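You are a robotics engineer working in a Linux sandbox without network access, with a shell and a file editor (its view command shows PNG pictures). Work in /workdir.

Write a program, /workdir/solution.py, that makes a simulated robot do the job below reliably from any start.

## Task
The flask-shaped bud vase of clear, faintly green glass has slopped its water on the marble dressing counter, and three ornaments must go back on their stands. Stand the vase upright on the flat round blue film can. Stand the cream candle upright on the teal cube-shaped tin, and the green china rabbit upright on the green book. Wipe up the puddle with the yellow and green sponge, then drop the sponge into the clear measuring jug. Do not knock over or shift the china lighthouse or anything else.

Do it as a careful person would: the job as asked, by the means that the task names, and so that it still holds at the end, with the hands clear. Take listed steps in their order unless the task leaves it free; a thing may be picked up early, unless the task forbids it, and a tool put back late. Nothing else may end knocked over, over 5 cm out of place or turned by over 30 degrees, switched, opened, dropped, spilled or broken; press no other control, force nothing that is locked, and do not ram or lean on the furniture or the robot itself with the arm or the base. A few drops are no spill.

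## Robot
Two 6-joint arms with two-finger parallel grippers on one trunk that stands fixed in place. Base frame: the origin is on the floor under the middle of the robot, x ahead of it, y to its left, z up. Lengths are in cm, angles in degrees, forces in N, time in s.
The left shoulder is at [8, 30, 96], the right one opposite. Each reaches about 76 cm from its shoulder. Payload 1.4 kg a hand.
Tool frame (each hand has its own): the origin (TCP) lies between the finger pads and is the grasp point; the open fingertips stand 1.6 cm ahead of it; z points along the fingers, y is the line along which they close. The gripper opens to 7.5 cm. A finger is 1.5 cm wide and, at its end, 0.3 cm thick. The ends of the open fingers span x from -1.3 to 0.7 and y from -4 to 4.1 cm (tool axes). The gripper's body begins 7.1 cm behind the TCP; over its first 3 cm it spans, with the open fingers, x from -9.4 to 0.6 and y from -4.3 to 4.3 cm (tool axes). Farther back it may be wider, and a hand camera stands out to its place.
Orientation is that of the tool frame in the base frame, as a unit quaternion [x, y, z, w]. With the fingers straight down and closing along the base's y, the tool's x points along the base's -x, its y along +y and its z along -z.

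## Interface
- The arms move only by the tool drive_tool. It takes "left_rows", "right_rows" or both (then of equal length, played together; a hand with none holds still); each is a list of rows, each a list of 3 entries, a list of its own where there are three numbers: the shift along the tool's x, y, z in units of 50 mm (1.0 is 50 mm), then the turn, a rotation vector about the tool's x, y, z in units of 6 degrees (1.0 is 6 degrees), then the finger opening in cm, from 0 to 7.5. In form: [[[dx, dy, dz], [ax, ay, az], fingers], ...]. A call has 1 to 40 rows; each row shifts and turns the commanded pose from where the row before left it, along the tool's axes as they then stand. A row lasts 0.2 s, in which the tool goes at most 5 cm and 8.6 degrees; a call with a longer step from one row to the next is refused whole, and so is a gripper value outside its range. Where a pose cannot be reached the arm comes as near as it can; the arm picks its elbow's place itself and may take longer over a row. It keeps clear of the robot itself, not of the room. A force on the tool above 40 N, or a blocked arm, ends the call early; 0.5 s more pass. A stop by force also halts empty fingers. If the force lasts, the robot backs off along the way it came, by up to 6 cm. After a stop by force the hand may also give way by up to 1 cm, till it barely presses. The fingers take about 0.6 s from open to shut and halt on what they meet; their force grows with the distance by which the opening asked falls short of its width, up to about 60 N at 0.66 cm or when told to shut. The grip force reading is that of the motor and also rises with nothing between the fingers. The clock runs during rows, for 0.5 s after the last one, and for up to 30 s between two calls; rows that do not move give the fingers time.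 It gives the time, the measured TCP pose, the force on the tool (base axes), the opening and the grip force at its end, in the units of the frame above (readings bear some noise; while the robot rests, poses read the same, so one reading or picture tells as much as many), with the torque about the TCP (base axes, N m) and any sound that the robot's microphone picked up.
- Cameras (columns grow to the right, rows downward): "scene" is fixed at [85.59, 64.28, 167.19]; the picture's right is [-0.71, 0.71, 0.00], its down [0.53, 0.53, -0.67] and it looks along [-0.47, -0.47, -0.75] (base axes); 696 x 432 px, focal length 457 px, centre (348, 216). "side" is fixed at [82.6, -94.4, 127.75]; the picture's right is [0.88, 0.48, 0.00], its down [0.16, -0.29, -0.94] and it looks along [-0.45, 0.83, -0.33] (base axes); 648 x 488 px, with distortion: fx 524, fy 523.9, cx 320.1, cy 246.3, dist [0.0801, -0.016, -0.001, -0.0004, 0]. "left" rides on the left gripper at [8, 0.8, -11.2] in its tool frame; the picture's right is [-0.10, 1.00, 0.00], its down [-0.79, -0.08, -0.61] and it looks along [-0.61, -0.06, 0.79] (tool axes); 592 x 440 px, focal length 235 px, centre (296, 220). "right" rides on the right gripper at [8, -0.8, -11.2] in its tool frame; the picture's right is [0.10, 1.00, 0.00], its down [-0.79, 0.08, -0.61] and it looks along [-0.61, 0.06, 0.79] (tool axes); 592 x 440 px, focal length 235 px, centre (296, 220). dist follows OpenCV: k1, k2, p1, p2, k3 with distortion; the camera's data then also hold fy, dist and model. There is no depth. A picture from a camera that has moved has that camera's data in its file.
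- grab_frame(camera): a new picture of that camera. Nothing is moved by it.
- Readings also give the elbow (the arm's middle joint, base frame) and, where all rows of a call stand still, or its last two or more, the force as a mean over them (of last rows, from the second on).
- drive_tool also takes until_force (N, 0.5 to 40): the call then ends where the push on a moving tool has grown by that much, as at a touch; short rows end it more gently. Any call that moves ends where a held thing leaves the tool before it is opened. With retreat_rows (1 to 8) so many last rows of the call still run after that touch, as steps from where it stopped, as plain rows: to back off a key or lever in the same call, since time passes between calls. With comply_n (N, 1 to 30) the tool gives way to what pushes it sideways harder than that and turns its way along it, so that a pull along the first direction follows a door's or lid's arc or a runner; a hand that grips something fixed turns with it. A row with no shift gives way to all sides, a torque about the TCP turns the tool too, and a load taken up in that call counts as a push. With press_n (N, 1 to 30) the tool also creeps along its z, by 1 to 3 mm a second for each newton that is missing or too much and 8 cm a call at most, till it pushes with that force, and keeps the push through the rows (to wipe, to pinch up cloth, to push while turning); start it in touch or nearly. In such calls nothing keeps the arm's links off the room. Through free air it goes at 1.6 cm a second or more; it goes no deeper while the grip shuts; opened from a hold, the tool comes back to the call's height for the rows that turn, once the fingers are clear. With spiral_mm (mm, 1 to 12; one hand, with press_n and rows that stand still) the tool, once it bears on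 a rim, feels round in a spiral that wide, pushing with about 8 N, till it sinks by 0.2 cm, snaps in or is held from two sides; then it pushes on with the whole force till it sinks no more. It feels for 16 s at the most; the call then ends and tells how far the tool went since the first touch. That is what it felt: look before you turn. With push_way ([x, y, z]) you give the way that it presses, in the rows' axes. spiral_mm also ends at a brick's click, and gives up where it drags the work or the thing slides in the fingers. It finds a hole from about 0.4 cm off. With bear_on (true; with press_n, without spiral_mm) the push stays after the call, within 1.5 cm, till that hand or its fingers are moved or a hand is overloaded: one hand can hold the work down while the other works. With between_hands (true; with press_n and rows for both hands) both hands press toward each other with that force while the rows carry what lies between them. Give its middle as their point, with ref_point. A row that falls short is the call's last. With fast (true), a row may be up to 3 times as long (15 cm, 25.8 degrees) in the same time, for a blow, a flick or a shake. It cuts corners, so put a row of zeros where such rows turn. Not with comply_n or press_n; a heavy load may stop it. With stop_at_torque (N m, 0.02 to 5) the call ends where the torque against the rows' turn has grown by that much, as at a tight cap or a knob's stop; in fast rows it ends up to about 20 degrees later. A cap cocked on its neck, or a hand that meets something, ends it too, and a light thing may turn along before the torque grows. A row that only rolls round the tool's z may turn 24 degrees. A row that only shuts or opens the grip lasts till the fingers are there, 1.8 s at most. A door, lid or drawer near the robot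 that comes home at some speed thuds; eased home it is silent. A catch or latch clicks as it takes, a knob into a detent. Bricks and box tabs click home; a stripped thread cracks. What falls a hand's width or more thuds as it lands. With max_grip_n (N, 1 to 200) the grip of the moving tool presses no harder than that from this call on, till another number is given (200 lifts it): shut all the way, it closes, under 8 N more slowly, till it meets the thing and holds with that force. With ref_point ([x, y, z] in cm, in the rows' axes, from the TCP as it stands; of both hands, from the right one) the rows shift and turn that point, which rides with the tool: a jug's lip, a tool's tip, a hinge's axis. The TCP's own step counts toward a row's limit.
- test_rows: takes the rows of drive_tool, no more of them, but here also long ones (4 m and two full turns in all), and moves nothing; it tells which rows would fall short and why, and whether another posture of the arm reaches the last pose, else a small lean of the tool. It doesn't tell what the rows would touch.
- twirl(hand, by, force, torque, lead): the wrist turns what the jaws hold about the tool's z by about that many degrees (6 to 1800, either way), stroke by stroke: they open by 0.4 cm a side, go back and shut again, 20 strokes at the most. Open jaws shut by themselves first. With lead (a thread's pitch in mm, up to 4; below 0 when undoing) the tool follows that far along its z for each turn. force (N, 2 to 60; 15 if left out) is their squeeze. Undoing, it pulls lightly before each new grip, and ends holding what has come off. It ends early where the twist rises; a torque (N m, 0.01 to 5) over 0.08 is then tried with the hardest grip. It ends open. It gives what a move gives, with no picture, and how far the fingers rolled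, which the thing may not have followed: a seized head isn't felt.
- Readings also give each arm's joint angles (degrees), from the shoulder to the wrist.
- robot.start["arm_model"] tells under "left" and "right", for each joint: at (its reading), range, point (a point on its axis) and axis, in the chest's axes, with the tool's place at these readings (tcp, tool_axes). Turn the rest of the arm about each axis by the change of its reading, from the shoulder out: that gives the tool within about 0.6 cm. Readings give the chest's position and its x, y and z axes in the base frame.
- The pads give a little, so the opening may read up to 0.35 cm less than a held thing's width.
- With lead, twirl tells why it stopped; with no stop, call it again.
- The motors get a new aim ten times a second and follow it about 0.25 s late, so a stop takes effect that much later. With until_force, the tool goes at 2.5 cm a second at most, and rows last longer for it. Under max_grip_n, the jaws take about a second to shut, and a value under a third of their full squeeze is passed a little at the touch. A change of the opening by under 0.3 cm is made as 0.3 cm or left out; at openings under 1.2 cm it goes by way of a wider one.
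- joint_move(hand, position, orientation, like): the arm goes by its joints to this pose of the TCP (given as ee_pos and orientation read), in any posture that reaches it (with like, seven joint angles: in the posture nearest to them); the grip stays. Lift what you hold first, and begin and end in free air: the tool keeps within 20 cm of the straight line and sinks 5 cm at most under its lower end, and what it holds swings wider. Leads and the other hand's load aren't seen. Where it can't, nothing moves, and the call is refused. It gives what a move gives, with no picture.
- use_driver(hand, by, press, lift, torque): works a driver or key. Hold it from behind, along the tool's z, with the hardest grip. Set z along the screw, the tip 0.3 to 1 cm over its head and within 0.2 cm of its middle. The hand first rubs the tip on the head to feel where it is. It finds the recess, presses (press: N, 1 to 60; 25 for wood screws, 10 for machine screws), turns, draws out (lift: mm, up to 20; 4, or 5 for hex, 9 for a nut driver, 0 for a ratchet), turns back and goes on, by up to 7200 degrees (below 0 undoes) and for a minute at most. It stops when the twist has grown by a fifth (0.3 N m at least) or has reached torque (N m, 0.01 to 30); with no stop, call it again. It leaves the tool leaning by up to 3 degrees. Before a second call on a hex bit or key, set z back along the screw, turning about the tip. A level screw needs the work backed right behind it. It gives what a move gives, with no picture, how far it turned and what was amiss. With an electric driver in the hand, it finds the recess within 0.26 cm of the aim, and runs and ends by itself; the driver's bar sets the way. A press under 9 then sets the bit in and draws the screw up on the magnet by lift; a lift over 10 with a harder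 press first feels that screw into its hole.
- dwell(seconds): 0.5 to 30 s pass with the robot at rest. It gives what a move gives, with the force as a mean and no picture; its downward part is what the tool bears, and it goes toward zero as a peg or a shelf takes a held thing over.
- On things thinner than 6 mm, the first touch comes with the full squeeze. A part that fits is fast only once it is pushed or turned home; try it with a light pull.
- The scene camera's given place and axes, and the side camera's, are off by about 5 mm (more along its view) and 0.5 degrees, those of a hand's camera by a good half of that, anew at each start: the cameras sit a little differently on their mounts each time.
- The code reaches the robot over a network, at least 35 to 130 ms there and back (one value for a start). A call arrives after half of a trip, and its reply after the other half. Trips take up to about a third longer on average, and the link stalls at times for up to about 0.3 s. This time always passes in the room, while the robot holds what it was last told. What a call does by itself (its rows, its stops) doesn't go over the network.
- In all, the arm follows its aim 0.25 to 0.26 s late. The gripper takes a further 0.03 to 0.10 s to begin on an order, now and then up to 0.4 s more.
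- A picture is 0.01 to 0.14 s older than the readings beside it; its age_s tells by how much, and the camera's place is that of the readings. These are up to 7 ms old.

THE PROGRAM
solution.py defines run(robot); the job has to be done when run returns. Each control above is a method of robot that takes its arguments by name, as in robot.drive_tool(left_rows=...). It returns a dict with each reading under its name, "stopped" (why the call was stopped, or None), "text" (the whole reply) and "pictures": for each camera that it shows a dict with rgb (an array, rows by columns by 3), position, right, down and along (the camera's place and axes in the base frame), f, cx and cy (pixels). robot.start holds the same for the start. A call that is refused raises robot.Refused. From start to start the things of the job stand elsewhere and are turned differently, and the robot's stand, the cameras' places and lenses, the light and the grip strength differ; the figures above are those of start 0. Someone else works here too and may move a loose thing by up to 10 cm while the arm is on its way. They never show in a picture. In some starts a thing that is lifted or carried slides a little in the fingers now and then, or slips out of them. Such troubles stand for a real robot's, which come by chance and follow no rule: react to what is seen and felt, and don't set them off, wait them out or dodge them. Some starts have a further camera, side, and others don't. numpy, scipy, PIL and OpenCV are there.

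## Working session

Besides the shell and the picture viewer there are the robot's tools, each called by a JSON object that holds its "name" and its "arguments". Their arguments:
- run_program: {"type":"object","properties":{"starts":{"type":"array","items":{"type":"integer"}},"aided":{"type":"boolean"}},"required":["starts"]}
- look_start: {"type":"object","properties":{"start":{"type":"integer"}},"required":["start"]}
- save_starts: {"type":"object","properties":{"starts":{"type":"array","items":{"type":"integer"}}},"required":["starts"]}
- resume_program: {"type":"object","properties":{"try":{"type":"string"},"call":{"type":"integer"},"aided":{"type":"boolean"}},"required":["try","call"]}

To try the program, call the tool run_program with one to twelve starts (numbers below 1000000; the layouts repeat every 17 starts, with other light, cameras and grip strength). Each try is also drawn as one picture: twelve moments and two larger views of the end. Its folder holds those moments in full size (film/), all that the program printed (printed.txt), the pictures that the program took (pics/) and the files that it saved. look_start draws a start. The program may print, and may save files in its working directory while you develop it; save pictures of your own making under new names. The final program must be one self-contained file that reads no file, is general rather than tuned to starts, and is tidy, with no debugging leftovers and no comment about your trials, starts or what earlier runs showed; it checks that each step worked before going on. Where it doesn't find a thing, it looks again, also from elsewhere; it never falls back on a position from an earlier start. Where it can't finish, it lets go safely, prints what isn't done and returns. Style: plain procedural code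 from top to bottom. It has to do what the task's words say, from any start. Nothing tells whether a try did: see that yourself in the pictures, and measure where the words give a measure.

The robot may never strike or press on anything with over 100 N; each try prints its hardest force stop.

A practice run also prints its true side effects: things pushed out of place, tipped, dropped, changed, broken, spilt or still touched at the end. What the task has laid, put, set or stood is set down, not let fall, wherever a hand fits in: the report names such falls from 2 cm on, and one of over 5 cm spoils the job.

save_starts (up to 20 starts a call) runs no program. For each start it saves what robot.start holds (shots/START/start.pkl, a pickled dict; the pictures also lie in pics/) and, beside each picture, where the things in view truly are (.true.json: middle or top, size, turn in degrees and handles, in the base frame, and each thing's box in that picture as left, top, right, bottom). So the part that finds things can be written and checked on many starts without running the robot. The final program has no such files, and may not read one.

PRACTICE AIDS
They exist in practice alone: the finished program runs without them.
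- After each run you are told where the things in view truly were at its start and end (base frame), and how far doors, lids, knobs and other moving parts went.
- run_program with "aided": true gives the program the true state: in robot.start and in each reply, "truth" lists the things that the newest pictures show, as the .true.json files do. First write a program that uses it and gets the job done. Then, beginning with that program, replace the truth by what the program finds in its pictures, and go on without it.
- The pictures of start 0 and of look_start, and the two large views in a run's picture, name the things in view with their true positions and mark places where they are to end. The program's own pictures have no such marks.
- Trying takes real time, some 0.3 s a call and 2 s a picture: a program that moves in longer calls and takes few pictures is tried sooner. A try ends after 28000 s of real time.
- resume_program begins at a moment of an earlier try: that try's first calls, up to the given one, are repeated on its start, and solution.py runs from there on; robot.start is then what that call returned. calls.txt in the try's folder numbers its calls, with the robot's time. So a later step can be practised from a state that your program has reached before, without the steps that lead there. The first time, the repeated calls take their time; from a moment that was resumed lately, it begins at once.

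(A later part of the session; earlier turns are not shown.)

View /workdir/view/seqA.png

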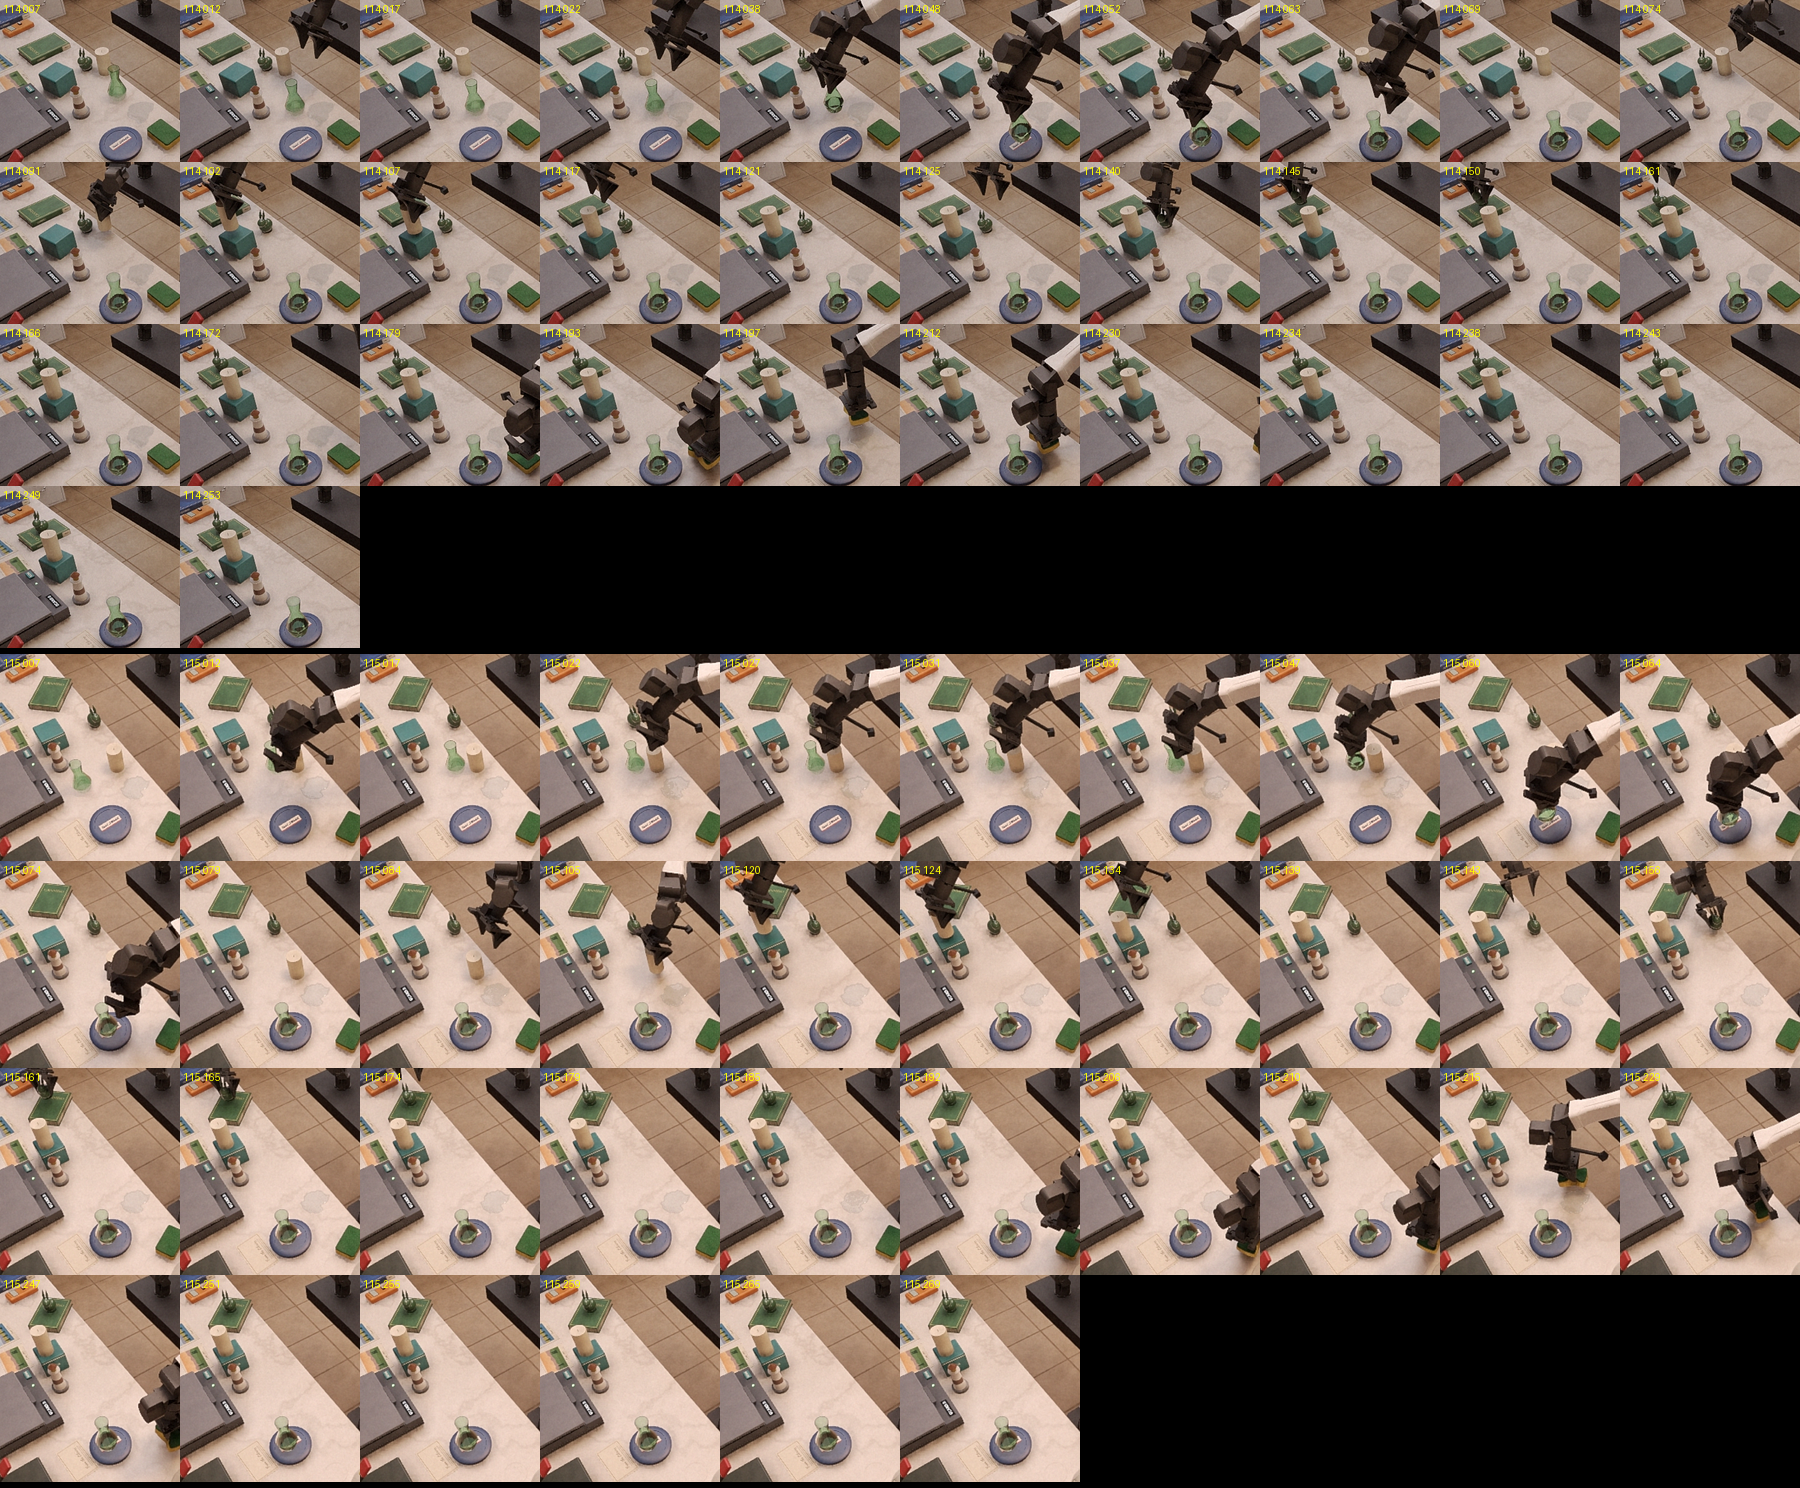

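View /workdir/view/seqB.png

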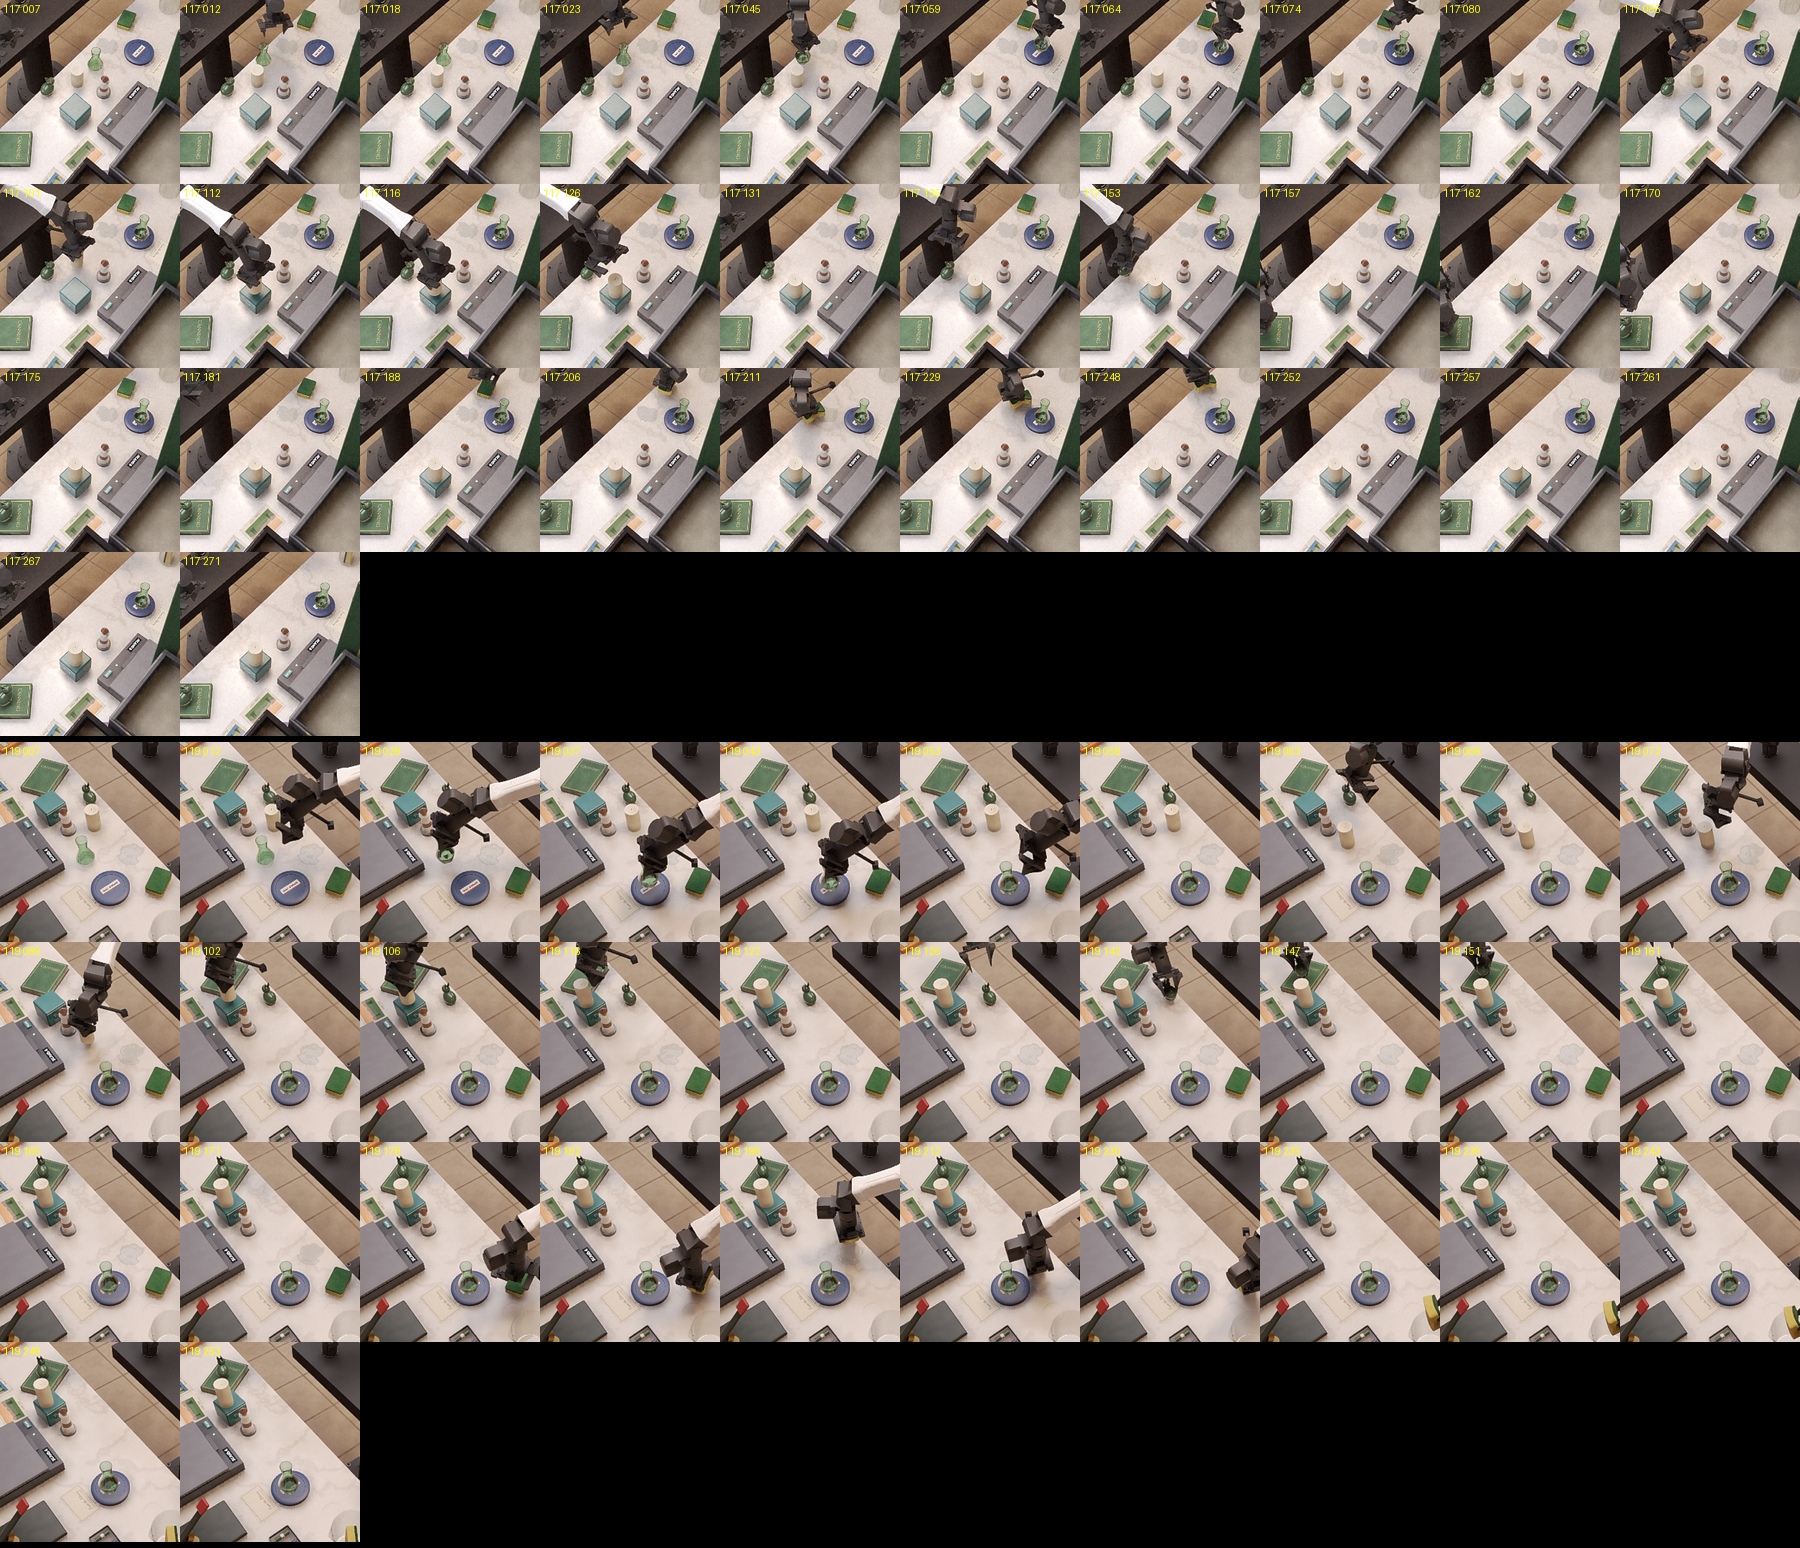

